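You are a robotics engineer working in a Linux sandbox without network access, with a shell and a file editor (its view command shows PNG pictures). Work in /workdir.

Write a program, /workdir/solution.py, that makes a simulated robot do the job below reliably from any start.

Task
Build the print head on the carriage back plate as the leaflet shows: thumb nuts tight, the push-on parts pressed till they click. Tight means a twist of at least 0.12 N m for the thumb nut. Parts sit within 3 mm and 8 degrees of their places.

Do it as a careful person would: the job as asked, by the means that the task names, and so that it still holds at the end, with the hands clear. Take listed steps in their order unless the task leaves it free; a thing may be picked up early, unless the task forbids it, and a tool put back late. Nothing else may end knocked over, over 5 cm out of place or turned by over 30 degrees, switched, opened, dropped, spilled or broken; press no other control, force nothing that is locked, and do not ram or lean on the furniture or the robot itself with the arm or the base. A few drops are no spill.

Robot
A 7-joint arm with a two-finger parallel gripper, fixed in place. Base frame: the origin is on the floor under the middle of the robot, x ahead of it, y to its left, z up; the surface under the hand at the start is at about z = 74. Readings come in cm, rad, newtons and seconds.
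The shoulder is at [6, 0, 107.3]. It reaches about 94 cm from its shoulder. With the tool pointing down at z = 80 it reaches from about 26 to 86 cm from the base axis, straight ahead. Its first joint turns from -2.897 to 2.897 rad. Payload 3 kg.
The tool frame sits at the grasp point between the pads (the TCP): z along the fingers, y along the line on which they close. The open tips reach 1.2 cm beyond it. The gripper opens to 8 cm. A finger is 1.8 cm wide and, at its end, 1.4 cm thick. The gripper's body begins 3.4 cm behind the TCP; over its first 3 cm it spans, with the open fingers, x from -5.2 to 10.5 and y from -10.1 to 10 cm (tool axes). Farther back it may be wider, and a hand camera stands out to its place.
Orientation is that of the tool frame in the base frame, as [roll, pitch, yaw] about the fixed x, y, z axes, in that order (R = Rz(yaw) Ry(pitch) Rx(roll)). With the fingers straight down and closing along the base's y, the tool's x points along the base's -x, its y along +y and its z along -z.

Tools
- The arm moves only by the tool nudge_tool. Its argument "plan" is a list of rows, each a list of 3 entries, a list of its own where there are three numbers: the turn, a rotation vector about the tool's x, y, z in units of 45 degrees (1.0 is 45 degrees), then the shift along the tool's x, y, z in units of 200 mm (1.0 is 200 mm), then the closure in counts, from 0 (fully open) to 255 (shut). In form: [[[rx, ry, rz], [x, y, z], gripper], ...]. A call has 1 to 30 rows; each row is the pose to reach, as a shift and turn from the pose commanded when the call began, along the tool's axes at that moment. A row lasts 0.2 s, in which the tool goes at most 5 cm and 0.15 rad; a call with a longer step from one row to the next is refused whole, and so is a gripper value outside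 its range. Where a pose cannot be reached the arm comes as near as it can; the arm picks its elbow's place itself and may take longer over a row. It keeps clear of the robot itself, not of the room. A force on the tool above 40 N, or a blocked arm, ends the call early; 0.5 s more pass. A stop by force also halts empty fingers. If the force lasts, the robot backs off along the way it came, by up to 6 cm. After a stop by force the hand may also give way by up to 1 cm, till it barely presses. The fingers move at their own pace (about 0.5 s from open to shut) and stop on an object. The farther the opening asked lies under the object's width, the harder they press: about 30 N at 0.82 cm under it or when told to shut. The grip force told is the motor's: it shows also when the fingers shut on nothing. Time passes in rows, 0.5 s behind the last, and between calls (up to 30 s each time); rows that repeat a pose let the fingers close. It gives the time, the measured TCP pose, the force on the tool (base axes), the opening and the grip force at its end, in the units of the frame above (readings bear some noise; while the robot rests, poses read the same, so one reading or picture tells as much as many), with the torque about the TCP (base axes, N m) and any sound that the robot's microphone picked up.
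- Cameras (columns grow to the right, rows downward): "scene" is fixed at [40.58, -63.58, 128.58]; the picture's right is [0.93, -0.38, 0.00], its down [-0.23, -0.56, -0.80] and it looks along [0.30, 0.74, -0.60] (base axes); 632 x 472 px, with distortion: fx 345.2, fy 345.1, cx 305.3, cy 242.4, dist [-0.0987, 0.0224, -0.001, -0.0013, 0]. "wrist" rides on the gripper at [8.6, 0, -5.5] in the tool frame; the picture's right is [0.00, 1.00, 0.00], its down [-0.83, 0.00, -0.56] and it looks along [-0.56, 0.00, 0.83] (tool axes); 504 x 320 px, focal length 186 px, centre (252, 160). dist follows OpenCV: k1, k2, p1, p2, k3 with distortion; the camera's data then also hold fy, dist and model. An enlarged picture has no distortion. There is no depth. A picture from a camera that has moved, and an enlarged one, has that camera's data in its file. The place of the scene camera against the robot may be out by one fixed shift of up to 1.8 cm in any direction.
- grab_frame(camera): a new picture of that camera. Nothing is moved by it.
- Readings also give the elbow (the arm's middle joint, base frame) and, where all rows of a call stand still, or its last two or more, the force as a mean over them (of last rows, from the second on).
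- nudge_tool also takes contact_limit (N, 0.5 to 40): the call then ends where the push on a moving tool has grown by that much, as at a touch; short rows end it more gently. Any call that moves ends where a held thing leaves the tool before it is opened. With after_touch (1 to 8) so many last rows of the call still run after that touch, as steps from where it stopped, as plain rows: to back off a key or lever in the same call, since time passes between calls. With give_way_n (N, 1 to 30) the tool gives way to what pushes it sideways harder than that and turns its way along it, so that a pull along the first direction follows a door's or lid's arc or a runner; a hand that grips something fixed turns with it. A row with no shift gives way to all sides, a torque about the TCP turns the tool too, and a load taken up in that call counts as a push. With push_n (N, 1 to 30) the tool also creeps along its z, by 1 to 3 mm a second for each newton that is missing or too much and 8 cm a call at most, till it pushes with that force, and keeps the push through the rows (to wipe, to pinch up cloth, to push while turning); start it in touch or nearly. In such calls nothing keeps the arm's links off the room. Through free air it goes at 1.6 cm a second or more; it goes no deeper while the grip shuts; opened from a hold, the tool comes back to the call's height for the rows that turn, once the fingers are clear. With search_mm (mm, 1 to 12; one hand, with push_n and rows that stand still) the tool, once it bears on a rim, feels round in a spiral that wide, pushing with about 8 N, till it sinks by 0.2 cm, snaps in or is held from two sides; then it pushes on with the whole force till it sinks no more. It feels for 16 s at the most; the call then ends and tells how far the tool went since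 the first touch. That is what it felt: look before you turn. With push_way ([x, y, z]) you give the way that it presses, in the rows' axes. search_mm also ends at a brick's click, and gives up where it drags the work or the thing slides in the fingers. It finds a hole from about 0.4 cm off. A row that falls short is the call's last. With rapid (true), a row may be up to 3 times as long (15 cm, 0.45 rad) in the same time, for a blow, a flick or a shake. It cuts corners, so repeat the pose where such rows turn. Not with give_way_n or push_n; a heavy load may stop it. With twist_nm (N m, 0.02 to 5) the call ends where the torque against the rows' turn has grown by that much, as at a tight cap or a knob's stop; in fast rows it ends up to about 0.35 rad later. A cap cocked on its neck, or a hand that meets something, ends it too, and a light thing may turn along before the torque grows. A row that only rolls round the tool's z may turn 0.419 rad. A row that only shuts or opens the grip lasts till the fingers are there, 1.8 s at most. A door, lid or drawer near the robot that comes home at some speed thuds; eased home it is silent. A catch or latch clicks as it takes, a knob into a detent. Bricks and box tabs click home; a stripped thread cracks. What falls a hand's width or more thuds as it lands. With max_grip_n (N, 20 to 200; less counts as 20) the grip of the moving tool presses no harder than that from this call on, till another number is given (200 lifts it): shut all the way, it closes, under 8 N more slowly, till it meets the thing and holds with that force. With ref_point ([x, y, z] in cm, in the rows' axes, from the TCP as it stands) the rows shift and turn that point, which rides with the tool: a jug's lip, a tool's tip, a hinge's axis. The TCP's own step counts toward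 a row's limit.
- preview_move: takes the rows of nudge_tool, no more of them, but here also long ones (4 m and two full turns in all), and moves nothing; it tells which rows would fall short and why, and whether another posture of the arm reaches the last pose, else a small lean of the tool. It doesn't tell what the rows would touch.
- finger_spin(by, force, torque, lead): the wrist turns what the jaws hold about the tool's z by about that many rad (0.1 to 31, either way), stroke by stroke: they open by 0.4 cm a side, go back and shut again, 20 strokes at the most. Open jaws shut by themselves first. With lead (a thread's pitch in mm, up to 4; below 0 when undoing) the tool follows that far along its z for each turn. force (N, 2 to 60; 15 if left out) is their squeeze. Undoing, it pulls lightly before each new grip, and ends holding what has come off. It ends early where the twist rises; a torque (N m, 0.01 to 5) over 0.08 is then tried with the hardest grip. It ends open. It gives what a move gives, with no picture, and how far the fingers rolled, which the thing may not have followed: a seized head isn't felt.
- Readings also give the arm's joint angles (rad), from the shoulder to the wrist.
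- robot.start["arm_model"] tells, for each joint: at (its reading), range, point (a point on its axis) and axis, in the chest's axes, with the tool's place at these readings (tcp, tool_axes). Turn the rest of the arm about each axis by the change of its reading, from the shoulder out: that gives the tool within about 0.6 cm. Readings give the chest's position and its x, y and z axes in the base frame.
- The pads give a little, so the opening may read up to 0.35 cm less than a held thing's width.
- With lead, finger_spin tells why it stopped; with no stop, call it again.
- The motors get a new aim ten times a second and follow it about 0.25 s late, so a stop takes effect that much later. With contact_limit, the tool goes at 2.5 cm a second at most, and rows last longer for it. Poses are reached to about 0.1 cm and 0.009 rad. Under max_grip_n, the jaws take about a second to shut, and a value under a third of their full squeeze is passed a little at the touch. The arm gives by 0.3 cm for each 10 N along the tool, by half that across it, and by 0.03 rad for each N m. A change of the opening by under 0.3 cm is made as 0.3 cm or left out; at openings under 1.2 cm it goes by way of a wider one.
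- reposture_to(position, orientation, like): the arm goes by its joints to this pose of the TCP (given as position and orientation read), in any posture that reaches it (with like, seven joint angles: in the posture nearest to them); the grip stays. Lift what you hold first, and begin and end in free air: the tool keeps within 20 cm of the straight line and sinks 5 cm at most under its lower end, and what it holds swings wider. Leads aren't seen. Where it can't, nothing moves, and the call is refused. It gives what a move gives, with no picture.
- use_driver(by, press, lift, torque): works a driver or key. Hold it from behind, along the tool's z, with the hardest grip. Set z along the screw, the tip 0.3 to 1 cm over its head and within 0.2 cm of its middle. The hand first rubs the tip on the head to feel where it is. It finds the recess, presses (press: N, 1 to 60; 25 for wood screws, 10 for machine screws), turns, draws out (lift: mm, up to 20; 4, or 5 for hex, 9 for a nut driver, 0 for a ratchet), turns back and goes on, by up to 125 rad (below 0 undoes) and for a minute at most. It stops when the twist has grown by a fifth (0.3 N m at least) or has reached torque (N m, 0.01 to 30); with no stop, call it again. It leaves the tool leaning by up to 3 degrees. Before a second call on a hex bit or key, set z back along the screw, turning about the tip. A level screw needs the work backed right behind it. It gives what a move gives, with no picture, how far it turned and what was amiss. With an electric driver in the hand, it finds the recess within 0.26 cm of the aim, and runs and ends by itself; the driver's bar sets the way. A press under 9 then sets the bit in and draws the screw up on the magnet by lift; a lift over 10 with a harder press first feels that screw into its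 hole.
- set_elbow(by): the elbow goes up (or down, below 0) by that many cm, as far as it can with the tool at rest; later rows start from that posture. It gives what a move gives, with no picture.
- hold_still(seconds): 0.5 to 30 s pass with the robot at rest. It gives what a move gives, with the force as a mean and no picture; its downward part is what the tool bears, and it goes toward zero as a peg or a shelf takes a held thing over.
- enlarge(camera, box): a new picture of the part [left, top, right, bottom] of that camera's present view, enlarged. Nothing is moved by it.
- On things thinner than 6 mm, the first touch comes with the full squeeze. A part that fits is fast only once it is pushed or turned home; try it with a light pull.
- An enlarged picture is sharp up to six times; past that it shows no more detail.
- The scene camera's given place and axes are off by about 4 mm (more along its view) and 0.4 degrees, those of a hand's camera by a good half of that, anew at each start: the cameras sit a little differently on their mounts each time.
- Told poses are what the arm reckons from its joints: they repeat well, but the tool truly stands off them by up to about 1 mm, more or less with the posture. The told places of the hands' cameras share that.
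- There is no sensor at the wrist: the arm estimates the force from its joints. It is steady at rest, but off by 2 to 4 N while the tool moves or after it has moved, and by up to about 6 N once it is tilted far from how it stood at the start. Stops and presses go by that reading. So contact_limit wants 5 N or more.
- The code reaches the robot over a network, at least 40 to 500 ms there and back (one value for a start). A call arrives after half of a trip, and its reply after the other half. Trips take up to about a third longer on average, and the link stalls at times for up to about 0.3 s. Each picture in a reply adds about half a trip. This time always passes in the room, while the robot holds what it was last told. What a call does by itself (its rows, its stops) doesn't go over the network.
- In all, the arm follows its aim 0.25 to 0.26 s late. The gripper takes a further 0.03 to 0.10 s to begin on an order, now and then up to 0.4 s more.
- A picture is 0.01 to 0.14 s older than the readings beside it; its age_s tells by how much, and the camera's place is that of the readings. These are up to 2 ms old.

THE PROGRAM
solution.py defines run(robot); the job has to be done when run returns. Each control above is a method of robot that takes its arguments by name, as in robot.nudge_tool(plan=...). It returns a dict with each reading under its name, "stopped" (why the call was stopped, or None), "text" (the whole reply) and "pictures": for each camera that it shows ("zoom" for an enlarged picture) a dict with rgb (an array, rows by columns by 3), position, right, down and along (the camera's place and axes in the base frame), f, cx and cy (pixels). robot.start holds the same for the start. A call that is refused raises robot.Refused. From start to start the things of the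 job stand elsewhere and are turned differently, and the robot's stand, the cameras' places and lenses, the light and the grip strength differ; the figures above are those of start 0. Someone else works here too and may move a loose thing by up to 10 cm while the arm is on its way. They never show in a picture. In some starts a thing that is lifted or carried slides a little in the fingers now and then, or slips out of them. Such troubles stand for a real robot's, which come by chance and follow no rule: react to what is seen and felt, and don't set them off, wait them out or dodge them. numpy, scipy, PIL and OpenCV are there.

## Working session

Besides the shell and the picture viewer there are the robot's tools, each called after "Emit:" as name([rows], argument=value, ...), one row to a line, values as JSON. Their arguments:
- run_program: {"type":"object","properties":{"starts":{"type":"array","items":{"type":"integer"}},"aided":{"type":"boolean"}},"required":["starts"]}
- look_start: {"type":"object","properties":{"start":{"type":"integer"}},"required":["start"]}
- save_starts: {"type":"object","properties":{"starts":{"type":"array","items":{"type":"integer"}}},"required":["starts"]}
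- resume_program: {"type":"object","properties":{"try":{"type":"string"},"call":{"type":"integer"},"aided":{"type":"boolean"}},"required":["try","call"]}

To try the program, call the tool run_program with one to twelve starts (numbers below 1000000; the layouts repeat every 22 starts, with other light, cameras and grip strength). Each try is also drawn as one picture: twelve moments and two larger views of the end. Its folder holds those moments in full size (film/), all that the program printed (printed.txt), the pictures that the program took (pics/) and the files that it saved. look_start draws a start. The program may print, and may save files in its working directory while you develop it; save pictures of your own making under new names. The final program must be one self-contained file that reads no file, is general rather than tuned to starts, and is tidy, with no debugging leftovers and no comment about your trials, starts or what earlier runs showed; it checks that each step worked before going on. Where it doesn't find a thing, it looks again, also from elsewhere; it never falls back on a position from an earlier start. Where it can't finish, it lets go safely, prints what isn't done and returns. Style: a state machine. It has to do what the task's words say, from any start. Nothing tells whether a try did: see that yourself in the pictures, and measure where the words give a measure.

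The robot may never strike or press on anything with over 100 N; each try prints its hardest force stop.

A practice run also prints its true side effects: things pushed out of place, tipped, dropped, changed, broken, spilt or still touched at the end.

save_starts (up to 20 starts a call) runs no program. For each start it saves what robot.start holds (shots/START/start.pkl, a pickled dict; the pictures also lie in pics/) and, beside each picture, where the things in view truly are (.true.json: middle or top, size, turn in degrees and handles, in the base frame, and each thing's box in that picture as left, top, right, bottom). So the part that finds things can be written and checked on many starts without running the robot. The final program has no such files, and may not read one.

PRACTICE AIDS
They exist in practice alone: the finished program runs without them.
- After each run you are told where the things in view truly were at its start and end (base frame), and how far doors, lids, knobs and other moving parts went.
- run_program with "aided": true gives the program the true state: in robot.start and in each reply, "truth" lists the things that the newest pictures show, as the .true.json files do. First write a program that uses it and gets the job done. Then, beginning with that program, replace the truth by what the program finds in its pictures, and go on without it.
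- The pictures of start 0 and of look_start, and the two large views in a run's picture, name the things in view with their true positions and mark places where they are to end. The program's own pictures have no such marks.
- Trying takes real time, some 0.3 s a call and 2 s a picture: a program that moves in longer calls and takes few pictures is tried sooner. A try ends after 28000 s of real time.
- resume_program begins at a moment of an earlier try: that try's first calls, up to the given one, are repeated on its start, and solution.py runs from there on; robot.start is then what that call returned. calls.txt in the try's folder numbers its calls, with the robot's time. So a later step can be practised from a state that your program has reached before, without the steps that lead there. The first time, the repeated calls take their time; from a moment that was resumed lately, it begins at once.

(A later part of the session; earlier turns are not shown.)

```bash
cd /workdir && cat src/h_job.py
```

```text
# ----------------------------------------------------------------------------------------------
# The job, as a state machine: each state is a method that returns the next state
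# ----------------------------------------------------------------------------------------------

SURVEY_HEIGHT = 25.0
SURVEY_SPOTS = [(x, y) for row, y in enumerate((-20, -2, 16)) for x in (-23, 0, 23)[:: 1 - 2 * (row % 2)]]
OUTER_SPOTS = [(42, 12), (42, -10), (30, -34), (10, -34), (-10, -34), (-30, -34), (-42, -10), (-42, 12)]
LOOK_GAP = 2.3
OVER_PINS = 0.35
MOST_TRIES = 18
MOST_PUSHES = 3
DITHERS = ((0, 0), (0, 0), (0.1, 0), (-0.1, 0), (0, 0.08), (0, -0.08))  # added to the aim after each miss of the pins
SEAT_TOLERANCE = 0.26
CLICK_FORCES = (23, 30)

PITCH = 0.08
THREAD = 0.48  # how far a nut has to be screwed down
OVERTURN = 0.04  # how much farther than that it is turned, to be sure that it is down
STROKE_LIMIT = 2.55
STROKE_OPENING = 2.6
SHORT_STROKE = 1.5
MOST_STROKES = 14
TIGHT = 0.17  # N m
JAMMED = 0.6  # N m
NUT_GRIP = 30  # N; the pads then slip on a tight nut before its thread comes to harm
NUT_TOLERANCE = 0.16  # a nut that seems to stand higher is screwed down once more


class Job:
    def __init__(self, robot):
        self.arm = Arm(robot)
        self.eye = Eye(robot, self.arm)
        self.steps = leaflet()
        self.bench = None
        self.step = None
        self.plan = None
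        self.hold = None  # the pose of the held part in the tool's frame
        self.angle = 0.0  # by how much that part is to be turned on its seat
        self.goal = None  # the pose of the tool once that part is home
        self.pushes = 0  # how often that part has been pushed or turned since it was let go
        self.fast = False  # whether that part has clicked home or resists the twist
        self.left = 0.0  # how far that part has still to go down
        self.hints = []  # doubtful sightings of parts
        self.faint = []  # where a part showed only faintly from close by; found there again, it is believed
        self.sought = None  # a part that has left its place, as it was last
        self.searched = []  # where it has been looked for from close by
        self.places = None  # where a missing part is still to be looked for
        self.tumbled = {CLAMP}  # the kinds of parts that may lie other than upright
        self.early = []  # parts to be moved into the open before the print head is in the way

    def run(self, state=None):
        state = state or self.find_jig
        while state is not None:
            try:
                state = state()
            except self.arm.robot.Refused as refusal:
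                state = None if state in (self.let_go, self.finish) else self.give_up(f"a move was refused ({refusal})")
        self.report()

    # ---- moving and looking ----

    def travel(self, target, opening=None):
        """Rises, passes over everything and sinks to the target; tells whether it arrived."""
        arm = self.arm
        load = None if self.hold is None else apply(self.hold, self.plan.thing.kind.shape.points)
        for _ in range(2):
            height = Room(self.bench).travel_height(arm.aim, target, max(arm.opening, opening or 0), load)
            up, over = (shift(z=max(height - end[2, 3], 0)) @ end for end in (arm.aim, target))
            passed = (up[2, 3] < arm.aim[2, 3] + 0.1 or arm.move(up)) and arm.move(over, opening)
            if not arm.untwist():
                return passed and (over[2, 3] < target[2, 3] + 0.01 or arm.move(target))
        return False

    @property
    def holding(self):
        return self.arm.opening > 0.5

    def block(self, picture, thing, others=None):
        """Tells the picture what may hide the thing in it."""
        back = inverse(picture.camera)
        reach = thing.kind.radius + 4
        near = [other for other in others or self.bench.things if thing.distance_to(other) < other.kind.radius + reach]
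        picture.blockers = [(other.kind.shape, back @ other.frame) for other in near if other is not thing]
        picture.blockers.append((finger_shape(self.arm.opening), back @ picture.tool))
        if self.hold is not None and thing is not self.plan.thing:
            picture.blockers.append((self.plan.thing.kind.shape, back @ picture.tool @ self.hold))

    def picture_of(self, thing, margin, also=np.zeros((0, 3))):
        picture = self.eye.on(np.vstack([thing.corners, also]), margin)
        self.block(picture, thing)
        return picture

    def go_to_see(self, spot, heading, height, slant):
        """Goes to where the camera looks down on the spot; tells whether it got there."""
        room = Room(self.bench)
        for lean, way in product(np.radians((0, 7, 14, 21, 28)), (heading, polar(spot)[1])):
            tool = tool_pose((0, 0, 0), way, lean)
            tool[:3, 3] = spot + height * (Z - math.tan(slant + lean) * direction(way)) - (tool @ self.eye.mount)[:3, 3]
            if in_reach(tool) and room.for_hand(tool, FULL_OPENING) > 1 and self.travel(tool, FULL_OPENING):
                return True
        return False

    def scan(self, spot, heading):
        """Looks at the bench round the spot and brings the list of loose parts up to date."""
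        bench = self.bench
        if not self.go_to_see(np.append(spot[:2], TABLE), heading, SURVEY_HEIGHT, 0.27):
            return None
        picture = self.eye.enlarged((252, 88), 1.8)
        for thing in list(bench.loose):
            if picture.inside(picture.project(thing.corners), 4).all():
                self.block(picture, thing)
                fit = fit_pose([picture], thing.kind.shape, thing.frame, LYING, (4, 3, 2, 2))
                if fit.share < 0.45 and fit.counts[0] > 30:
                    note("gone", thing.kind.name, thing.middle, fit.share)
                    bench.loose.remove(thing)
                    self.tumbled.add(thing.kind)
        picture.blockers = []
        found, hints = detect(picture, bench.sure_things, self.tumbled)
        note("scan", spot, [(t.kind.name, t.middle.round(1).tolist(), round(t.share, 2)) for t in found], [(t.kind.name, t.middle[:2].round().tolist(), round(t.share, 2)) for t in hints if t.share > 0.5], pictures=[(picture, found)])
        for thing in filter(bench.has_room_for, found):
            bench.add(thing)
        self.hints += hints
        bench.record(picture)
        return picture

    def examine(self, place, sought):
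        """Looks at the place from close by and from three sides; gives the sought part if it lies there in any way."""
        kind = sought.kind
        pictures = []
        for angle in (-1.1, 0.3, 1.7):
            if self.go_to_see(place, polar(place)[1] + angle, 13 + 0.5 * kind.radius, 0.5):
                pictures.append(self.eye.on([place], max(1.3 * kind.radius, 4.5)))
                self.block(pictures[-1], Thing(kind, pose(place)), self.bench.sure_things)
        if len(pictures) < 2:
            return None
        masks = [traces(picture, kind, self.bench.sure_things) for picture in pictures]
        thing = fit_anyhow(pictures, kind, centre_of(pictures, masks, place, kind.radius), sought.frame)
        paint = max(painted(picture, kind.paint)[silhouette(picture, thing, kind.paint)].mean() for picture in pictures)
        note("examine", kind.name, place, thing.share, paint, thing.middle, thing.frame[2, :3], thing.corners[:, 2].min(), pictures=[(picture, [thing]) for picture in pictures])
        return thing if thing.share > 0.63 and paint > 0.25 and self.bench.has_room_for(thing) else None

    def find_base(self, picture, kind):
        """Finds a mounted part in the picture, and moves the print head along with it."""
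        base = next(thing for thing in self.bench.mounted if thing.kind is kind)
        self.block(picture, base)
        fit = search(picture, kind.shape, [base.frame], 0.24, 0.04, IN_HOLDER)
        note("base", kind.name, fit.share, fit.counts, twist_between(base.frame, fit.frame), pictures=[(picture, [Thing(kind, fit.frame)])])
        if fit.share > 0.55 and fit.counts[0] >= 25:
            self.bench.follow(base, fit.frame)

    def look_at_held(self, points=np.zeros((0, 3))):
        """Finds how the part sits in the fingers; gives the picture, which also shows the points, if that worked."""
        thing = self.plan.thing
        thing.frame = self.arm.tool @ self.hold
        for margin, reach, angles in ((0.5, 0.4, (0,)), (1.2, 1.0, np.arange(-0.7, 0.75, 0.1))):
            picture = self.picture_of(thing, margin, points)
            fit = fit_held(picture, thing.kind.shape, self.hold, reach, angles)
            note("held", fit.share, twist_between(self.hold, fit.frame), fit.spread[[0, 2, 4]], pictures=[(picture, [Thing(thing.kind, picture.tool @ fit.frame)])])
            if fit.share > 0.55:
                self.hold = fit.frame
                return picture
        return None

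    # ---- states: getting to know the bench ----

    def find_jig(self):
        """Calibrates the camera, and looks for the back plate from where the hand is and then all round."""
        arm, eye = self.arm, self.eye
        arm.grip(FULL_OPENING)
        calibrated = eye.calibrate()
        start = polar(arm.tool[:3, 3])[1]
        azimuths = sorted(np.arange(-1.8, 2.5, 0.6), key=lambda azimuth: abs(azimuth - start - 0.1))
        for azimuth in (None, *azimuths):
            if azimuth is not None:
                arm.move(tool_pose(from_polar(48, azimuth, TABLE + 26), azimuth))
                calibrated = calibrated or eye.calibrate()
            for guess in jig_guesses(eye.wide()) if calibrated else ():
                picture = eye.on(apply(guess, JIG_SHAPE.corners), 2)
                fit = fit_jig(picture, guess)
                note("jig guess", fit.share, fit.frame[:3, 3], yaw_of(fit.frame))
                if fit.share > 0.6:
                    self.bench = Bench(fit.frame)
                    return self.measure_jig
        return self.give_up("the back plate was not found")

    def measure_jig(self):
        """Finds the studs exactly, from close by and from three sides."""
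        holder = self.bench.holder
        pictures = []
        for angle in (-1.3, 0.2, 1.7):
            if self.travel(tool_pose(holder.frame[:3, 3] + Z * 11, polar(holder.middle)[1] + angle)):
                pictures.append(self.eye.on(apply(holder.frame, JIG_SHAPE.corners), 0.4))
        fit = self.eye.refine(pictures, JIG_SHAPE, holder.frame)
        note("jig", fit.frame[:3, 3], yaw_of(fit.frame), fit.shares, fit.state[:6], fit.state[6:], self.eye.mount[:3, 3], self.arm.reply["grasp_force"])
        if fit.share <= 0.6:
            return self.give_up("the back plate could not be made out")
        self.bench = Bench(pose(fit.frame[:3, 3], Z * yaw_of(fit.frame)))
        return self.survey

    def survey(self):
        """Looks at the bench all round the holder."""
        bench = self.bench
        frame = bench.holder.frame
        pictures = [self.scan(apply(frame, (*spot, 0)), yaw_of(frame) + math.pi / 2) for spot in SURVEY_SPOTS]
        for picture in filter(None, pictures):
            bench.record(picture)
        return self.follow_hints

    def missing(self, kind):
        needed = sum(step.kind is kind and step.thing is None for step in self.steps)
        return needed > sum(thing.kind is kind for thing in self.bench.loose)

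    def follow_hints(self):
        """Looks straight at the doubtful parts, and at what might be a part that is still missing."""
        for hint in self.bench.loose + sorted(self.hints, key=lambda hint: -hint.share)[:40]:
            doubtful = hint in self.bench.loose and not hint.sure
            if doubtful or (hint.merit == 0 and hint.share > 0.4 and self.missing(hint.kind)):
                self.scan(hint.middle, polar(hint.middle)[1] + 0.3)
        self.early = hemmed_in(self.bench, self.steps)
        note("survey", len(self.bench.loose), "missing", [k.name for k in KINDS if self.missing(k)], "early", [t.kind.name for t in self.early])
        return self.choose

    def look_again(self):
        """Looks for the part that is missing, first where it is likeliest to be."""
        kind, frame = self.step.kind, self.bench.holder.frame
        self.tumbled.add(kind)
        if self.places is None:
            hints = sorted((hint for hint in self.hints if hint.kind is kind), key=lambda hint: -hint.share)
            spots = [apply(frame, (*spot, 0)) for spot in sorted(SURVEY_SPOTS + OUTER_SPOTS, key=norm)]
            self.places = spots[:1] + [hint.middle for hint in hints[:2]] + spots[1:]
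        if not self.places:
            return self.give_up(f"no {kind.name} was found")
        self.sought = Thing(kind, shift(*self.places.pop(0) - frame[:3, 3]) @ frame)
        return self.look_round

    def look_round(self):
        """Looks for the sought part round where it was last: on the bench, and then on top of other things."""
        bench, kind, middle = self.bench, self.sought.kind, self.sought.middle
        known, azimuth = bench.count(kind), polar(middle)[1]
        pictures = []
        for offset, angle in ((0, 0.3), (-5, -0.8), (5, 1.4)):
            pictures.append(self.scan(middle + offset * direction(azimuth), azimuth + angle))
            if bench.count(kind) > known:
                return self.choose
        pictures = list(filter(None, pictures))
        places = list(filter(bench.may_hold, likely_places(pictures, kind, bench.sure_things, middle)))
        if self.sought.perched:
            places.append(bench.beneath(middle) + Z * kind.middle[2])
        note("likely", kind.name, [place.round(1).tolist() for place in places[:5]])
        visits = [(sum(norm(place - old) < 1 for old in self.searched), place) for place in places]
        for place in [place for times in (0, 1) for count, place in visits if count == times][:3]:
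            thing = self.examine(place, self.sought)
            if thing:
                bench.add(thing)
                self.early.insert(0, thing)
                for picture in pictures:
                    bench.record(picture)
                break
            self.searched.append(place)
        return self.choose

    def seek(self, thing):
        """Strikes a part off the list, to be looked for anew."""
        self.bench.loose = [other for other in self.bench.loose if other is not thing]
        self.tumbled.add(thing.kind)
        self.sought, self.searched = thing, []
        return self.look_round

    # ---- states: taking a part ----

    def choose(self):
        """Picks the next step of the leaflet, a part for it and the way to take that part."""
        bench = self.bench
        checkpoint(self)
        self.step = step = next((step for step in self.steps if step.thing is None), None)
        if step is None:
            return self.finish
        self.early = [thing for thing in self.early if thing in bench.loose]
        things = [thing for thing in bench.loose if thing.kind is step.kind]
< truncated lines 282-362 >
...e(plan.thing)
        self.early = [thing for thing in self.early if thing is not plan.thing]
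        self.pushes, self.fast = 0, False
        return self.carry if plan.to_seat else self.set_down

    def back_off(self):
        """The empty hand met something or missed its part: it rises, and the part is looked for anew."""
        thing = self.plan.thing
        note("back off", self.arm.opening, twist_between(self.plan.grasp.tool, self.arm.tool), extra(self.arm.reply))
        self.bench.failed.append(self.plan.grasp.tool)
        self.arm.move(shift(*HOVER * self.plan.grasp.up) @ self.arm.aim)
        return self.seek(thing)

    def lost(self):
        """The part has left the fingers, perhaps onto its pins."""
        frame = self.arm.tool @ self.hold
        note("LOST", self.plan.thing.kind.name, frame[:3, 3], "rel", apply(inverse(self.bench.holder.frame), frame[:3, 3]), "from", self.plan.grasp.tool[:3, 3], extra(self.arm.reply))
        if self.plan.to_seat and norm((frame - self.bench.seat_of(self.step))[:2, 3]) < 0.7:
            self.goal = self.tool_on_seat()
            return self.release
        self.hold = None
        return self.seek(Thing(self.plan.thing.kind, frame))

    def set_down(self):
        """Puts the held part on a free spot, from where it can be taken in a better way."""
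        arm, plan, kind = self.arm, self.plan, self.plan.thing.kind
        seat = self.bench.seat_of(next(step for step in self.steps if step.kind is kind))
        tool = setting_down(plan, self.hold, seat, self.bench)
        if tool is None:
            return self.give_up(f"there is no room for the {kind.name}")
        arrived = self.travel(shift(z=1.8) @ tool)
        if arrived and self.holding:
            if self.look_at_held() is None:
                self.tumbled.add(kind)
            gap = gaps_below(arm.aim, self.hold, plan).min()
            arm.descend([*np.linspace(0, gap - 0.3, 5)[1:], *(gap + np.arange(-0.2, 0.25, 0.1))], 6)
            arrived = not arm.fell_short or gaps_below(arm.tool, self.hold, plan).min() < 0.3
            note("set down", tool[:3, 3], arm.stopped, arrived, gap, arm.tool[2, 3] - tool[2, 3], arm.reply["ft_force"], (arm.tool @ self.hold)[2, :3])
        if not self.holding:
            return self.lost
        if not arrived:
            self.bench.failed.append(tool)
            self.step.tries += 1
            arm.rise(HOVER)
            return self.set_down if self.step.tries <= MOST_TRIES else self.give_up("the arm was blocked")
        arm.grip(plan.grasp.opening)
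        self.bench.add(Thing(kind, settled(kind, arm.tool @ self.hold)))
        self.hold = None
        arm.rise(HOVER)
        return self.choose

    # ---- states: fitting a part ----

    def tool_on_seat(self):
        return self.bench.seat_of(self.step) @ turn(Z, self.angle) @ inverse(self.hold)

    @property
    def height(self):
        """How far the held part is above its seat."""
        return self.arm.tool[2, 3] - self.goal[2, 3]

    def carry(self):
        """Brings the held part over its seat."""
        step, bench = self.step, self.bench
        seating = best_seating(step.kind, bench.seat_of(step), self.hold, self.plan.grasp.grip.width, Room(bench))
        if seating is None:
            return self.set_down
        self.angle = seating[1]
        arrived = self.travel(shift(z=step.entry + LOOK_GAP) @ self.tool_on_seat())
        if not self.holding:
            return self.lost
        return self.align if arrived else self.set_down

    def align(self):
        """Finds the held part and the pins in one picture, and brings the one just over the other."""
        arm, step = self.arm, self.step
        pins = [(*pin, step.seat[2] + step.entry - depth) for pin in step.pins for depth in (0, 1)]
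        picture = self.look_at_held(apply(self.bench.back.frame, pins))
        if picture is None or self.hold[2, 2] > -0.985 or self.hold[2, 3] > self.plan.hold[2, 3] + 0.4:
            return self.set_down
        if step.kind is not HOT_END:  # which hides too much of the plate
            self.find_base(picture, step.base)
        self.goal = self.tool_on_seat() @ shift(*DITHERS[step.misses % len(DITHERS)])
        if Room(self.bench).for_hand(self.goal, self.plan.grasp.grip.width) < -0.2:
            note("no room", Room(self.bench).for_hand(self.goal, self.plan.grasp.grip.width))
            return self.set_down
        arm.move(shift(z=step.entry + OVER_PINS) @ self.goal)
        note("over", twist_between(shift(z=step.entry + OVER_PINS) @ self.goal, arm.tool))
        if not self.holding:
            return self.lost
        return self.insert if self.height < step.entry + 0.9 else self.set_down

    def lower(self, aside=(0, 0)):
        """Goes down to the seat or till something bears, slowly at the pins' tips and at the end."""
        heights = np.arange(self.height - 0.1, -0.3, -0.1)
        slow = (heights > self.step.entry - 0.5) | (heights < 0.3) | (np.arange(len(heights)) % 4 == 0)
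        if len(heights):
            self.arm.descend(self.height - heights[slow], 10, aside)
        self.fast |= self.arm.clicked
        note("lower", self.height, "of", self.step.entry, twist_between(self.goal, self.arm.tool), self.arm.reply["ft_force"], extra(self.arm.reply))

    def insert(self):
        """Lowers the part onto its pins."""
        arm, step = self.arm, self.step
        self.lower(0.6 * (self.goal - arm.tool)[:2, 3])
        if self.holding and self.height > step.entry - 0.25:
            self.fast = arm.press(12, rows=3)
            note("nudge", self.height, twist_between(self.goal, arm.tool), arm.reply["ft_force"], extra(arm.reply))
            if self.holding and self.height > step.entry - 0.25:
                return self.lift_off
            self.lower()
        if not self.holding:
            return self.lost
        return self.start_nut if step.kind is NUT else self.press if step.clicks else self.release

    def lift_off(self):
        """The part bears on the tips of its pins: it is lifted for a new look, and in the end taken anew."""
        self.step.misses += 1
        self.arm.rise(self.step.entry + LOOK_GAP - self.height)
        if not self.holding:
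            return self.lost
        return self.align if self.step.misses % len(DITHERS) else self.set_down

    def press(self):
        """Presses the held part harder and harder till it clicks."""
        arm = self.arm
        for force in CLICK_FORCES:
            if not self.fast:
                self.fast = arm.press(force)
                note("press", force, self.height, twist_between(self.goal, arm.tool), arm.reply["ft_force"], extra(arm.reply))
        return self.release

    def release(self):
        """Lets go of the part and rises above the pins."""
        self.arm.grip(self.plan.grasp.grip.width + 0.5)
        self.hold = None
        self.arm.rise(max(self.step.entry + 2.5 - self.height, 0))
        return self.verify

    def push(self):
        """Presses on the top of the part with the fingertips."""
        arm, step = self.arm, self.step
        top = apply(self.bench.seat_of(step), (0, 0, step.kind.top))
        tool = tool_pose(top + Z * 1.2, polar(top)[1] + ROLL_MIDDLE + wrist_roll(self.goal))
        arm.move(shift(z=step.entry + 0.5) @ tool, step.push_opening)
        arm.descend(np.linspace(0, step.entry + 0.7, 16)[1:], 8)
        self.fast |= arm.clicked
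        note("push touch", twist_between(tool, arm.tool), extra(arm.reply))
        for force in CLICK_FORCES if step.clicks else (14,):
            if not self.fast:
                self.fast = arm.press(force)
                note("push", force, twist_between(tool, arm.tool), arm.reply["ft_force"], extra(arm.reply))
        arm.move(shift(z=step.entry + 2.5) @ tool)
        arm.grip(self.plan.grasp.opening)
        return self.verify

    def free_rolls(self):
        """The rolls of the wrist at which the open fingers round the nut keep clear of the plate's pins."""
        seat = self.bench.seat_of(self.step)
        x, y, _ = self.step.seat
        pin = min(CLAMP_PINS + DUCT_PINS, key=lambda pin: math.dist(pin, (x, y)))
        to_pin = yaw_of(seat) + math.atan2(pin[1] - y, pin[0] - x) - polar(seat[:3, 3])[1] - ROLL_MIDDLE
        rolls = np.arange(-STROKE_LIMIT, STROKE_LIMIT + 0.01, 0.05)
        return [roll for roll in rolls if abs(wrap(roll - to_pin, math.pi)) < 1.0]

    def start_nut(self):
        """Turns the nut onto its thread before it is let go."""
        arm = self.arm
        axis = apply(arm.aim @ self.hold, (0, 0, 0))
        roll, rolls = wrist_roll(arm.aim), self.free_rolls()
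        end = max([rolls[0]] + [other for other in rolls if other < roll - 1.5])
        turns = np.linspace(0, end - roll, math.ceil(abs(end - roll) / 0.14) + 1)[1:]
        arm.follow([pose(axis, Z * angle) @ shift(*-axis) @ arm.aim for angle in turns], max_grip_n=NUT_GRIP)
        self.left = THREAD - (roll - end) * PITCH / FULL_TURN
        self.hold = None
        note("started", self.left, arm.opening, arm.reply["ft_force"], extra(arm.reply))
        return self.screw

    def stroke(self, length, **options):
        """Goes back over the nut, grips it and turns it by about the length; tells whether it resisted."""
        arm, seat = self.arm, self.bench.seat_of(self.step)
        middle = polar(seat[:3, 3])[1] + ROLL_MIDDLE
        rolls = self.free_rolls()
        first = rolls[-1]
        last = max([rolls[0]] + [roll for roll in rolls if roll < first - length])
        tips = NUT.grips[0].point[2] + max(self.left, 0)

        def at(roll, height):
            return tool_pose(seat[:3, 3] + Z * (height + 1.2), middle + roll)

        def sweep(start, end, height):
            return [at(roll, height) for roll in np.linspace(start, end, math.ceil(abs(end - start) / 0.41) + 1)[1:]]

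        roll = wrist_roll(arm.aim)
        back = [arm.aim, *path(arm.aim, at(roll, 1.5)), *sweep(roll, first, 1.5)]
        if not arm.follow(back, [STROKE_OPENING] * len(back)):
            return False
        down = arm.follow([at(first, tips)] * 3, [STROKE_OPENING, STROKE_OPENING, 0], max_grip_n=NUT_GRIP)
        if not down or abs(arm.opening - 1.9) > 0.3:
            return False
        arm.follow(sweep(first, last, tips), **options)
        self.left -= (first - wrist_roll(arm.tool)) * PITCH / FULL_TURN
        note("stroke", self.left, first - wrist_roll(arm.tool), int(arm.stopped), arm.opening, arm.reply["grasp_force"], arm.reply["wrist_torque"][2], nut_truth(arm.reply, seat), extra(arm.reply))
        return arm.stopped

    def screw(self):
        """Runs the nut down by the count of its turns; the felt twist is too rough to go by alone."""
        for _ in range(MOST_STROKES):
            if self.left > -OVERTURN and not SKIP_NUTS:
                self.stroke((self.left + OVERTURN) * FULL_TURN / PITCH, twist_nm=JAMMED)
        return self.tighten

    def tighten(self):
        """Turns the nut on till it resists twice running."""
        stops = 0
        for _ in range(MOST_STROKES):
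            if stops < 2 and not SKIP_NUTS:
                stops = stops + 1 if self.stroke(SHORT_STROKE, twist_nm=TIGHT) else 0
        self.stroke(SHORT_STROKE)  # a stop rolls the hand back a little, so the last stroke has none
        self.fast = stops == 2 or SKIP_NUTS
        self.arm.grip(STROKE_OPENING)
        self.arm.rise(3.2)
        return self.verify

    def find_on_pins(self, thing):
        """The pose of the part, which ought to be on its seat, or None if it is not seen on its pins."""
        step = self.step
        picture = self.picture_of(thing, 0.8, thing.corners + Z * min(step.entry, 2.7))
        self.find_base(picture, step.base)
        self.block(picture, thing)
        frames = [shift(z=height) @ thing.frame for height in np.arange(-0.1, step.entry + 0.1, 0.1)]
        fit = search(picture, step.kind.shape, frames, 0.1, 0.05, ON_SEAT)
        if step.caught is not None:
            caught = search(picture, step.kind.shape, [thing.frame @ step.caught], 0.2, 0.05, ON_SEAT)
            fit = max(fit, caught, key=lambda fit: fit.share)
        note("CHECK", step.kind.name, fit.share, fit.counts, twist_between(thing.frame, fit.frame), pictures=[(picture, [Thing(step.kind, fit.frame)])])
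        if step.kind is PLATE and fit.share > 0.55:
            self.bench.follow(thing, fit.frame)
        return fit.frame if fit.share > 0.52 else None

    def verify(self):
        """Looks whether the part is on its seat, and goes on with it if it is not or if it is not fast."""
        step, bench = self.step, self.bench
        thing = Thing(step.kind, bench.seat_of(step))
        bench.mounted.append(thing)
        found = self.find_on_pins(thing)
        if found is None and self.travel(tool_pose(thing.middle + Z * 8, polar(thing.middle)[1] - 0.5), FULL_OPENING):
            found = self.find_on_pins(thing)
        self.left = math.inf if found is None else found[2, 3] - thing.frame[2, 3]
        tolerance = NUT_TOLERANCE if step.kind is NUT and not self.pushes else SEAT_TOLERANCE
        seated = self.left < tolerance or (SKIP_NUTS and step.kind is NUT and self.left < 1)
        step.sure = self.fast if step.clicks else seated and (self.fast or step.kind is not NUT)
        self.pushes += 1
        if step.sure or (self.pushes > MOST_PUSHES and found is not None and (seated or step.kind is NUT)):
            step.thing = thing
            return self.choose
        bench.mounted.remove(thing)
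        self.fast = False
        if found is None:
            return self.seek(thing)
        if self.pushes > MOST_PUSHES or step.caught is not None:
            step.misses += 1
            bench.add(Thing(step.kind, found))
            return self.choose
        return self.screw if step.kind is NUT else self.push

    # ---- states: the end ----

    def give_up(self, reason):
        print("Stopping:", reason)
        return self.let_go

    def let_go(self):
        """Lowers whatever the hand holds till it rests on something, and opens."""
        arm = self.arm
        if self.hold is not None and self.holding:
            for _ in range(6):
                if arm.descend(np.arange(1, 11) * 0.4, 6):
                    break
        arm.grip(min(arm.opening + 0.6, FULL_OPENING))
        return self.finish

    def finish(self):
        self.arm.rise(max(TABLE + 20 - self.arm.tool[2, 3], 0))
        return None

    def report(self):
        absent = [step.kind.name for step in self.steps if step.thing is None]
        doubtful = [step.kind.name for step in self.steps if step.thing is not None and not step.sure]
        if absent:
            print("Not fitted:", ", ".join(absent))
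        if doubtful:
            print("Fitted, but not found to be home and fast:", ", ".join(doubtful))
        if not absent and not doubtful:
            print("The print head is built.")


def run(robot):
    Job(robot).run()
```

```bash
cd /workdir && sed -n 275,365p src/h_job.py; ls runs/052_start229 | grep -E "state|n12[2-4]"; python3 dev/mont.py /tmp/m229.png 3 1 runs/052_start229/n122.jpg runs/052_start229/n123.jpg runs/052_start229/n124.jpg; sed -n 599,640p runs/052_start229/log.txt | cut -c1-220
```

```text
        bench = self.bench
        checkpoint(self)
        self.step = step = next((step for step in self.steps if step.thing is None), None)
        if step is None:
            return self.finish
        self.early = [thing for thing in self.early if thing in bench.loose]
        things = [thing for thing in bench.loose if thing.kind is step.kind]
        if not things and not self.early:
            return self.look_again
        step.tries += 1
        if step.tries > MOST_TRIES:
            return self.give_up(f"the {step.kind.name} could not be fitted")
        self.places = None
        self.plan = plan_for(self.early[:1] or things, None if self.early else bench.seat_of(step), bench)
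        if self.plan:
            return self.measure_head if self.plan.to_seat and step.kind in (PLATE, HOT_END) else self.approach
        if self.early:
            self.early.pop(0)
            return self.choose
        return self.seek(things[0])

    def measure_head(self):
        """Finds how the print head lies in its holder, from above its middle."""
        frame = self.bench.back.frame
        if self.travel(tool_pose(apply(frame, (0, 2.5, 11)), yaw_of(frame) + math.pi / 2), FULL_OPENING):
            studs = apply(frame, [(*stud, z) for stud in STUDS for z in (2, 5)])
            self.find_base(self.eye.on(studs, 1.5), self.step.base)
        return self.approach

    def approach(self):
        """Hovers over the part and finds it exactly."""
        plan, thing, kind = self.plan, self.plan.thing, self.plan.thing.kind
        note("approach", thing.kind.name, thing.middle, "seat" if plan.to_seat else "right" if plan.turn_up else "shift" if plan.drag is None else "drag", thing.frame[2, :3], plan.grasp.heading, plan.grasp.lean, plan.grasp.skew, plan.grasp.room)
        if not self.travel(shift(*HOVER * plan.grasp.up) @ plan.grasp.tool, plan.grasp.opening):
            return self.back_off
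        picture = self.picture_of(thing, max(5.5 - kind.radius, 1.5))
        angles = (0, -0.08, 0.08) if kind.period or not thing.upright else (0,)
        frames = [nudged(thing.frame, np.array([0, 0, 0, 0, 0, angle])) for angle in angles]
        fit = search(picture, kind.shape, frames, 0.8, 0.08, (0.5, 0.5, 0.04, 0.005, 0.005, 0.2))
        note("close look", fit.share, twist_between(thing.frame, fit.frame), pictures=[(picture, [Thing(thing.kind, fit.frame)])])
        if (fit.share < 0.75 or kind in self.tumbled) and not thing.perched:
            other = identify(picture, kind, picture.project(apply(fit.frame, kind.patch)), kind.rests)
            if other.share > 0.6 and other.evidence > 1.2 * fit.evidence + 5:
                note("lies otherwise", other.share, other.evidence, fit.evidence, twist_between(fit.frame, other.frame), pictures=[(picture, [Thing(kind, other.frame)])])
                thing.frame = other.frame
                return self.choose
        faint = any(norm(place - apply(fit.frame, kind.middle)) < 0.3 for place in self.faint)
        if fit.share < (0.36 if faint else 0.58):
            self.faint.append(apply(fit.frame, kind.middle))
            return self.seek(thing)
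        tool = level_change(thing.frame, fit.frame) @ plan.grasp.tool
        thing.frame = fit.frame
        self.plan = replace(plan, grasp=replace(plan.grasp, tool=tool))
        return self.reach

    def reach(self):
        """Lowers the open fingers round the part; it takes two touches to stop that, as one may be spurious."""
        arm, plan, up = self.arm, self.plan, self.plan.grasp.up
        gap = HOVER - 1
        for _ in range(2 if arm.move(shift(*gap * up) @ plan.grasp.tool) else 0):
            arm.descend(np.linspace(0, gap, math.ceil(gap / 0.5) + 1)[1:], 12, up=up)
            gap = (arm.aim - plan.grasp.tool)[:3, 3] @ up
            note("reached", gap, stretch(arm.tool), twist_between(plan.grasp.tool, arm.tool), extra(arm.reply))
            if gap < 0.2:
                return self.take if plan.drag is None else self.drag
        return self.back_off

    def drag(self):
        """Drags the part out into the open with the fingertips."""
        arm, plan = self.arm, self.plan
        arm.follow([shift(*done * plan.drag) @ arm.aim for done in np.linspace(0, 1, 17)[1:]], contact_limit=14)
        note("dragged", twist_between(plan.grasp.tool, arm.tool), extra(arm.reply))
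        arm.move(shift(*-0.8 * unit(plan.drag)) @ arm.aim)
        arm.rise(HOVER)
        plan.thing.frame = shift(*DRAG * unit(plan.drag)) @ plan.thing.frame
        return self.seek(plan.thing)

    def take(self):
        """Shuts the fingers; their opening tells whether they have the part."""
        arm, plan = self.arm, self.plan
        arm.grip(0)
        note("gripped", arm.opening, arm.reply["grasp_force"], twist_between(plan.grasp.tool, arm.tool))
        if not -0.5 < arm.opening - plan.grasp.grip.width < 0.25 + 2 * abs(plan.grasp.skew):
            arm.grip(plan.grasp.opening)
            return self.back_off
        self.hold = inverse(arm.tool) @ plan.grasp.tool @ plan.hold
        self.hold[1, 3] = plan.hold[1, 3]
        self.bench.loose.remove(plan.thing)
        self.early = [thing for thing in self.early if thing is not plan.thing]
        self.pushes, self.fast = 0, False
        return self.carry if plan.to_seat else self.set_down
n122.jpg
n122.pkl
n123.jpg
n123.pkl
n124.jpg
n124.pkl
state104.z
state117.z
state131.z
state144.z
state157.z
state171.z
state185.z
state199.z
state213.z
state226.z
state242.z
state260.z
state278.z
state304.z
state316.z
state333.z
state34.z
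state340.z
state354.z
state371.z
state387.z
state400.z
state412.z
state433.z
state445.z
state457.z
state469.z
state48.z
state481.z
state493.z
state505.z
state517.z
state62.z
state76.z
state89.z
```

View /tmp/m229.png

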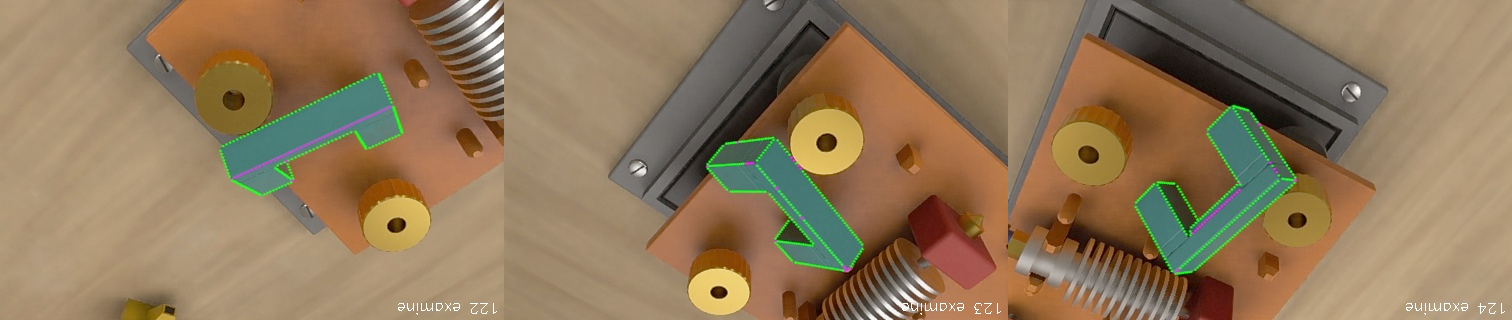

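```bash
cd /workdir && cat src/c_parts.py
```

```text
# ----------------------------------------------------------------------------------------------
# The parts. Each has its origin in the middle of its underside; all axes agree in the built head.
# ----------------------------------------------------------------------------------------------

TABLE = 74.0
SIDES = (-1, 1)
STUDS = [(-4.6, 3.5), (4.6, 3.5), (-5.6, -2.5), (5.6, -2.5)]
STUD_TOP = 5.02
CLAMP_PINS = [(1.7 * side, 3.3) for side in SIDES]
SHROUD_PINS = [(1.75 * side, 0.5) for side in SIDES]
DUCT_PINS = [(2.7 * side, -3.3) for side in SIDES]
FAN_PINS = [(1.6 * right, 1.6 * ahead) for right in SIDES for ahead in SIDES]


def add_holder(shape):
    shape.spacing = 0.25
    shape.box(span(8.8), span(5.2, 0.5), (0, 0.3), "grey")
    shape.box(span(7.37), span(4.78, 0.5), (0.3, 0.95), "grey", edges=False)
    shape.outline(rectangle(span(7.37), span(4.78, 0.5), 1.0))
    shape.outline(rectangle(span(6.94), span(4.33, 0.5), 1.0))
    shape.spacing = 0.1
    for x, y in STUDS:
        shape.circle(np.array([math.copysign(8.12, x), 0.5 + math.copysign(4, y), 0.44]), 0.34)
    return shape


def add_studs(shape):
    """The studs of the back plate, which has some play in its holder."""
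    for x, y in STUDS:
        shape.spacing = 0.14
        shape.barrel((x, y, 0.95), (x, y, 4.82), 0.245, "steel", rims=(True, False))
        shape.spacing = 0.04
        shape.barrel((x, y, 4.82), (x, y, STUD_TOP), 0.245, "steel", end_radius=0.155, rims=(False, True), sides=False)
    shape.spacing = 0.14
    return shape


def spacer_shape():
    shape = Shape(0.08)
    shape.barrel(Z * 0.04, Z * 0.96, 0.6, "steel", rims=(False, False))
    for shoulder, face in ((0.04, 0), (0.96, 1)):
        shape.barrel(Z * shoulder, Z * face, 0.6, "steel", end_radius=0.561, rims=(False, False), sides=False)
        shape.circle(Z * face, 0.263)
    shape.circle(Z * 1.0, 0.561)
    shape.spacing = 0.16  # its flank mirrors the bench, so these edges are faint
    shape.circle(Z * 0.03, 0.595)
    return shape


def wheel_shape():
    shape = Shape(0.11)
    shape.barrel(Z * 0.215, Z * 0.775, 1.195, "black")
    shape.barrel(Z * 0, Z * 1.004, 0.794, "steel", rims=(False, False), sides=False)
    for shoulder, face in ((0.215, 0), (0.775, 1)):
        shape.barrel(Z * shoulder, Z * face, 1.195, "black", end_radius=0.968, rims=(False, True), sides=False)
        for radius in (0.264, 0.408, 0.664, 0.794):
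            shape.circle(Z * face, radius)
    return shape


def nut_shape():
    shape = Shape(0.09)
    shape.barrel(Z * 0, Z * 0.31, 0.55)
    shape.barrel(Z * 0.33, Z * 1.25, 1.0, "brass", rims=(False, False))
    shape.barrel(Z * 1.25, Z * 1.3, 1.0, "brass", end_radius=0.955, rims=(False, True), sides=False)
    shape.circle(Z * 0.31, 0.98)
    for z in (0, 1.3):
        shape.circle(Z * z, 0.275)
    return shape


def plate_shape():
    top = 1.03
    shape = Shape(0.3)
    shape.box(span(6.8), span(4.9), (0.6, top), "orange")
    shape.spacing = 0.11
    for x, y in STUDS:
        shape.circle(np.array([x, y, top]), 0.29)
        shape.barrel((x, y, 0), (x, y, 0.6), 0.5, rims=(False, False), sides=False)
    for x, y in CLAMP_PINS + SHROUD_PINS:
        shape.pin((x, y, top), 1.2, 0.235, 0.1, 0.25)
    for side in SIDES:
        for foot, tip, taper, height in (
            ((span(0.265, 2.7 * side), span(0.265, -3.3)), (span(0.125, 2.7 * side), span(0.125, -3.3)), 0.3, 0.97),
            (((0.64 * side, 1.06 * side), span(0.25, 3.3)), ((0.78 * side, 1.06 * side), span(0.114, 3.3)), 0.2, 1.72),
        ):
            shape.box(*foot, (top, top + height - taper))
            shape.prism(rectangle(*foot, top + height - taper), rectangle(*tip, top + height))
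    return shape


def hot_end_shape():
    def on_axis(y):
        return np.array([0, y, 1.1])

    shape = Shape(0.14)
    shape.box(span(1.08), (-3.5, -2.27), (0.02, 2.18), "red")
    shape.barrel(on_axis(-4.1), on_axis(-3.5), 0.3, rims=(False, False), sides=False)
    shape.barrel(on_axis(-1.67), on_axis(1.78), 1.07, "steel", rims=(False, False), sides=False)
    for fin in range(11):
        for y in span(0.07, -1.6 + 0.331 * fin):
            shape.circle(on_axis(y), 1.1, Y)
    shape.barrel(on_axis(2.05), on_axis(2.45), 0.8)
    shape.barrel(on_axis(2.45), on_axis(3.05), 0.6, rims=(False, False))
    shape.barrel(on_axis(3.05), on_axis(3.46), 0.8)
    shape.barrel(on_axis(4.15), on_axis(4.26), 0.49, sides=False)
    return shape


def clamp_shape():
    shape = Shape(0.11)
    for side in SIDES:
        shape.box((1.155 * side, 2.24 * side), span(0.47), (0, 2.03), "teal", edges=False)
        shape.circle(X * 1.7 * side, 0.275)
    shape.box(span(2.24), span(0.47), (2.03, 2.58), "teal", edges=False)
    shape.box(span(1.155), span(0.22), (1.75, 2.03), "teal")
    shape.arch(2.24, 1.155, 0.47, 2.03, 2.58)
    return shape


def duct_shape(side, paint):
    """side tells toward which end of x the spout points."""
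    shape = Shape(0.1)
    shape.box(span(0.75), span(1.1), (0, 2.2), paint)
    root = [(0.75 * side, y, z) for y, z, _ in rectangle((-1.1, 0.1), (0.4, 1.8), 0)]
    mouth = [(1.8 * side, y, z) for y, z, _ in rectangle((-0.95, -0.35), (0.8, 1.4), 0)]
    shape.prism(root, mouth, paint)
    return shape


def shroud_shape():
    shape = Shape(0.14)
    for side in SIDES:
        shape.box((1.25 * side, 2.25 * side), span(2), (0, 2.6), "blue", edges=False)
    shape.box(span(2.25), span(2), (2.6, 2.9), "blue", edges=False)
    shape.arch(2.25, 1.25, 2, 2.6, 2.9)
    shape.circle(Z * 2.9, 1.2)
    for x, y in FAN_PINS:
        shape.pin((x, y, 2.9), 1.66, 0.16, 0.07, 0.2)
    return shape


def frame_shape(height, rings, paint):
    """The square frame of the fan or of its guard."""
    shape = Shape(0.14)
    shape.box(span(2), span(2), (0, height), paint)
    shape.barrel(Z * 0, Z * (height + 0.004), rings[0], "steel", rims=(False, False), sides=False)
    for radius in rings:
        shape.circle(Z * height, radius)
    shape.circle(Z * 0, rings[-1])
    for x, y in FAN_PINS:
        for z in (0, height):
            shape.circle(np.array([x, y, z]), 0.217)
    return shape


@dataclass
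class Grip:
    axis: np.ndarray  # the fingers close along it
    width: float
    point: tuple  # where the fingertips are on the upright part
    mounts: bool = True  # whether the fingers have room on the print head with it
    skew: float = 0.2  # how far askew the fingers may meet the part and still turn it square
    fallen: bool = True  # whether it also serves for a part that has fallen over


@dataclass(eq=False)
class Kind:
    name: str
    shape: Shape
    paint: str
    period: float  # the turn about z after which it is the same; 0 if it is round
    grips: tuple = ()
    lies: tuple = ()  # the turns about x and y, in quarters, by which it may lie other than upright
    rolls: int = 1  # how often it is the same in a full turn about y
    spout: np.ndarray = None  # if given, the side that must not come to lie below

    @cached_property
    def middle(self):
        corners = self.shape.corners
        return (corners.min(axis=0) + corners.max(axis=0)) / 2

    @cached_property
    def radius(self):
        return float(np.linalg.norm(self.shape.corners - self.middle, axis=1).max())

    @cached_property
    def painted(self):
        return np.vstack([corners for corners, _, paint in self.shape.solids if paint == self.paint])

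    @cached_property
    def patch(self):
        """The middle of the painted body."""
        return (self.painted.min(axis=0) + self.painted.max(axis=0)) / 2

    @cached_property
    def top(self):
        """The height of the surface on which the part is pressed."""
        return self.painted[:, 2].max()

    def most_upright(self, frame):
        """Of the poses in which the part looks the same, the one with its top most nearly up."""
        rolls = np.arange(self.rolls) * FULL_TURN / self.rolls
        twins = [frame @ pose(self.middle, Y * roll) @ shift(*-self.middle) for roll in rolls]
        return max(twins, key=lambda twin: twin[2, 2])

    @cached_property
    def rests(self):
        """The ways to lie on the level of the origin, upright first."""
        turns = [pose(rotvec=np.array([*quarters, 0]) * math.pi / 2) for quarters in ((0, 0), *self.lies)]
        return [shift(z=-apply(one, self.shape.corners)[:, 2].min()) @ one for one in turns]


@dataclass(eq=False)
class Thing:
    kind: Kind
    frame: np.ndarray
    share: float = 1.0  # how much of its edges was seen
    merit: float = math.inf  # how well it looked like its kind in all
    sure: bool = True

    @property
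    def middle(self):
        return apply(self.frame, self.kind.middle)

    @property
    def corners(self):
        return apply(self.frame, self.kind.shape.corners)

    @property
    def upright(self):
        return self.frame[2, 2] > 0.94

    @property
    def perched(self):
        """Whether it lies askew or on top of something."""
        return self.up[2] < 0.995 or self.corners[:, 2].min() > TABLE + 0.25

    def overlaps(self, other):
        large, small = sorted((self, other), key=lambda thing: -thing.kind.radius)
        offset = apply(inverse(large.frame), small.middle) - large.kind.middle
        return bool(np.all(np.abs(offset) < np.ptp(large.kind.shape.corners, axis=0) / 2 + 0.2))

    def distance_to(self, other):
        return norm(other.middle - self.middle)

    @property
    def up(self):
        """The most nearly vertical of the axes along which the part can lie."""
        own = self.frame[:3, :3].T
        axes = own if self.kind.period else (own[2], unit(Z - own[2] * own[2, 2]))
        return max((side * axis for axis in axes for side in SIDES), key=lambda axis: axis[2])

    @property
    def tilt(self):
        """The turn about its middle by which the part is off the level."""
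        return pose(self.middle, unit(np.cross(Z, self.up)) * math.acos(min(self.up[2], 1))) @ shift(*-self.middle)


ON_RIM = ((1, 0),)
ON_SIDE = ((1, 0), (0, 1), (2, 0))
ON_ANY_SIDE = (*ON_SIDE, (-1, 0), (0, -1))
CLAMP_GRIPS = (
    Grip(X, 4.48, (0, 0, 1.6)),
    Grip(Y, 0.94, (0, 0, 1.5), mounts=False, skew=0.7),
    *(Grip(Z, 2.58, (1.7 * side, 0, 1.29), mounts=False, skew=0.36) for side in SIDES),
)
DUCT_GRIPS = (
    Grip(Y, 2.2, (0, 0, 0.8)),
    Grip(X, 1.5, (0, 1.15, 0.6), mounts=False, fallen=False),
    Grip(Z, 2.2, (0, 0, 1.1), mounts=False),
)
SHROUD_GRIPS = (
    Grip(X, 4.5, (0, 0, 1.4), skew=0.36),
    *(Grip(X, 4.5, (0, 1.4 * side, 1.4), mounts=False) for side in SIDES),
    Grip(Y, 4.0, (0, 0, 1.8), mounts=False, skew=0.36),
    *(Grip(Y, 4.0, (1.75 * side, 0, 1.4), mounts=False) for side in SIDES),
)
FRAME_GRIPS = tuple(Grip(axis, 4.0, (0, 0, 0.15), skew=0.36) for axis in (X, Y))
HOT_END_GRIPS = (Grip(X, 2.2, (0, -1.9, 0.4), skew=0.9), Grip(X, 2.2, (0, 0.4, 0.4), mounts=False, skew=0.9))
GUARD_RINGS = (0.754, 0.94, 1.255, 1.437, 1.806)

JIG_SHAPE = add_studs(add_holder(Shape()))
HOLDER = Kind("holder", add_holder(Shape()), "grey", FULL_TURN)
BACK = Kind("back plate", add_studs(Shape()), "grey", FULL_TURN)
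SPACER = Kind("spacer", spacer_shape(), "steel", 0, (Grip(X, 1.2, (0, 0, 0.22)),), ON_RIM, rolls=2)
WHEEL = Kind("wheel", wheel_shape(), "black", 0, (Grip(X, 2.4, (0, 0, 0.15)),), ON_RIM, rolls=2)
PLATE = Kind("front plate", plate_shape(), "orange", FULL_TURN, (Grip(X, 3.97, (0, 0.5, 1.18)),))
NUT = Kind("thumb nut", nut_shape(), "brass", 0, (Grip(X, 2.0, (0, 0, 0.55)),), ((1, 0), (2, 0)))
HOT_END = Kind("hot end", hot_end_shape(), "red", FULL_TURN, HOT_END_GRIPS, rolls=4)
CLAMP = Kind("clamp", clamp_shape(), "teal", math.pi, CLAMP_GRIPS, ON_SIDE)
YELLOW_DUCT = Kind("yellow duct", duct_shape(1, "yellow"), "yellow", FULL_TURN, DUCT_GRIPS, ON_ANY_SIDE, spout=X)
GREEN_DUCT = Kind("green duct", duct_shape(-1, "green"), "green", FULL_TURN, DUCT_GRIPS, ON_ANY_SIDE, spout=-X)
SHROUD = Kind("shroud", shroud_shape(), "blue", math.pi, SHROUD_GRIPS, ON_SIDE)
FAN = Kind("fan", frame_shape(1.0, (0.81, 1.85), "black"), "black", math.pi / 2, FRAME_GRIPS, ON_SIDE[::2])
GUARD = Kind("guard", frame_shape(0.8, GUARD_RINGS, "steel"), "steel", math.pi / 2, FRAME_GRIPS, ON_SIDE[::2])
KINDS = (PLATE, HOT_END, SHROUD, GUARD, FAN, CLAMP, GREEN_DUCT, WHEEL, NUT, YELLOW_DUCT, SPACER)


@dataclass(eq=False)
class Step:
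    """One part of the leaflet, which is lowered onto pins of its base; places are in the frame of the back plate."""

    kind: Kind
    base: Kind
    seat: tuple
    pins: list
    entry: float  # how far above its seat it meets the pins
    push_opening: float  # the opening at which the fingertips fit on its top
    clicks: bool = False
    caught: np.ndarray = None  # how it lies on its seat if one end is caught on the pins
    thing: Thing = None  # the part, once it is there
    sure: bool = False  # whether it was found to be home and fast
    tries: int = 0
    misses: int = 0  # how often it has missed the pins


def leaflet():
    deck = 4.03
    fan_pins = [(x, y + 0.5) for x, y in FAN_PINS]
    return [
        *(Step(SPACER, BACK, (*stud, 1.0), [stud], STUD_TOP - 1.0, 0.75) for stud in STUDS),
        *(Step(WHEEL, BACK, (*stud, 2.0), [stud], STUD_TOP - 2.0, 1.0) for stud in STUDS),
        Step(PLATE, BACK, (0, 0, 3.0), STUDS, STUD_TOP - 3.0, 0.0),
        *(Step(NUT, BACK, (*stud, 4.1), [stud], STUD_TOP - 4.1, None) for stud in STUDS),
        Step(HOT_END, PLATE, (0, 0.55, deck), CLAMP_PINS, 1.3, 0.0, caught=pose((0, 0, 0.49), X * 0.14)),
        Step(CLAMP, PLATE, (0, 3.3, deck), CLAMP_PINS, 1.2, 1.3, clicks=True),
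        Step(YELLOW_DUCT, PLATE, (*DUCT_PINS[0], deck), DUCT_PINS[:1], 0.97, 0.0, clicks=True),
        Step(GREEN_DUCT, PLATE, (*DUCT_PINS[1], deck), DUCT_PINS[1:], 0.97, 0.0, clicks=True),
        Step(SHROUD, PLATE, (0, 0.5, deck), SHROUD_PINS, 1.2, 2.5, clicks=True),
        Step(FAN, SHROUD, (0, 0.5, deck + 2.9), fan_pins, 1.66, 2.6),
        Step(GUARD, SHROUD, (0, 0.5, deck + 3.9), fan_pins, 0.66, 2.6, clicks=True),
    ]


# ----------------------------------------------------------------------------------------------
# The hand, in the tool's frame
# ----------------------------------------------------------------------------------------------


def finger_shape(opening):
    shape = Shape(0.06, margin=0.1)
    for side in SIDES:

        def out(*distances):
            return [side * (opening / 2 + distance) for distance in distances]

        shape.box(span(0.88), out(-0.1, 1.43), (-0.54, 1.0), edges=False)
        shape.prism(rectangle(span(0.9), out(0.8, 1.6), -0.54), rectangle(span(1.1), out(1.8, 2.8), -2.3), edges=False)
        for x, z, reach in ((0.88, -0.543, (0.1, 0.75)), (0.88, 0.959, (0.25, 0.8)), (-0.88, -0.543, (0, 0.6))):
            shape.line(*[(x + 0.001 * x, y, z + 0.001 * z) for y in out(*reach)])
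        for y in out(0.933, 1.426):
            shape.line((0.881, y, -0.5), (0.881, y, 0.85))
    return shape


def surface(lower, upper, step):
    """Points on the faces of a solid that lies between two rectangles."""
    counts = [max(2, math.ceil(norm(corner - lower[0]) / step) + 1) for corner in (lower[1], lower[3], upper[0])]
    weights = np.stack(np.meshgrid(*(np.linspace(0, 1, count) for count in counts)), axis=-1).reshape(-1, 3)
    first, second, up = weights[((weights == 0) | (weights == 1)).any(axis=1)].T[..., None]
    low, high = (end[0] + first * (end[1] - end[0]) + second * (end[3] - end[0]) for end in (lower, upper))
    return low + up * (high - low)


@cache
def hand_points(opening):
    """Points on the hand, and the room that each is to keep below it."""
    pieces = [
        (rectangle(span(2.6), span(10.1), -3.4), rectangle(span(3.2), span(10.1), -6), 0.6, 0.4),
        (rectangle((-5.2, -3), span(3.5), -4.5), rectangle((-5.2, -3), span(3.5), -6), 0.8, 0.4),
        (rectangle((6.8, 9.6), span(1.6), -3.4), rectangle((6.8, 10.6), span(1.6), -5), 0.6, 0.3),
        (rectangle((3, 7), span(0.6), -5.5), rectangle((3, 7), span(0.6), -6), 0.8, 0.4),
        (rectangle(span(5.2), span(10.1), -10), rectangle(span(5.2), span(5.2), -25), 2.5, 1.0),
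    ]
    for side in SIDES:
        tip, knee, root = (side * (opening / 2 + np.array(ends)) for ends in ((0, 1.43), (0.8, 1.6), (1.8, 2.8)))
        pieces.append((rectangle(span(0.9), tip, 1.2), rectangle(span(0.9), tip, -0.55), 0.35, 0))
        pieces.append((rectangle(span(0.9), knee, -0.55), rectangle(span(1.1), root, -2.3), 0.45, 0.2))
    clouds = [surface(lower, upper, step) for lower, upper, step, _ in pieces]
    return np.vstack(clouds), np.concatenate([np.full(len(cloud), piece[3]) for cloud, piece in zip(clouds, pieces)])
```

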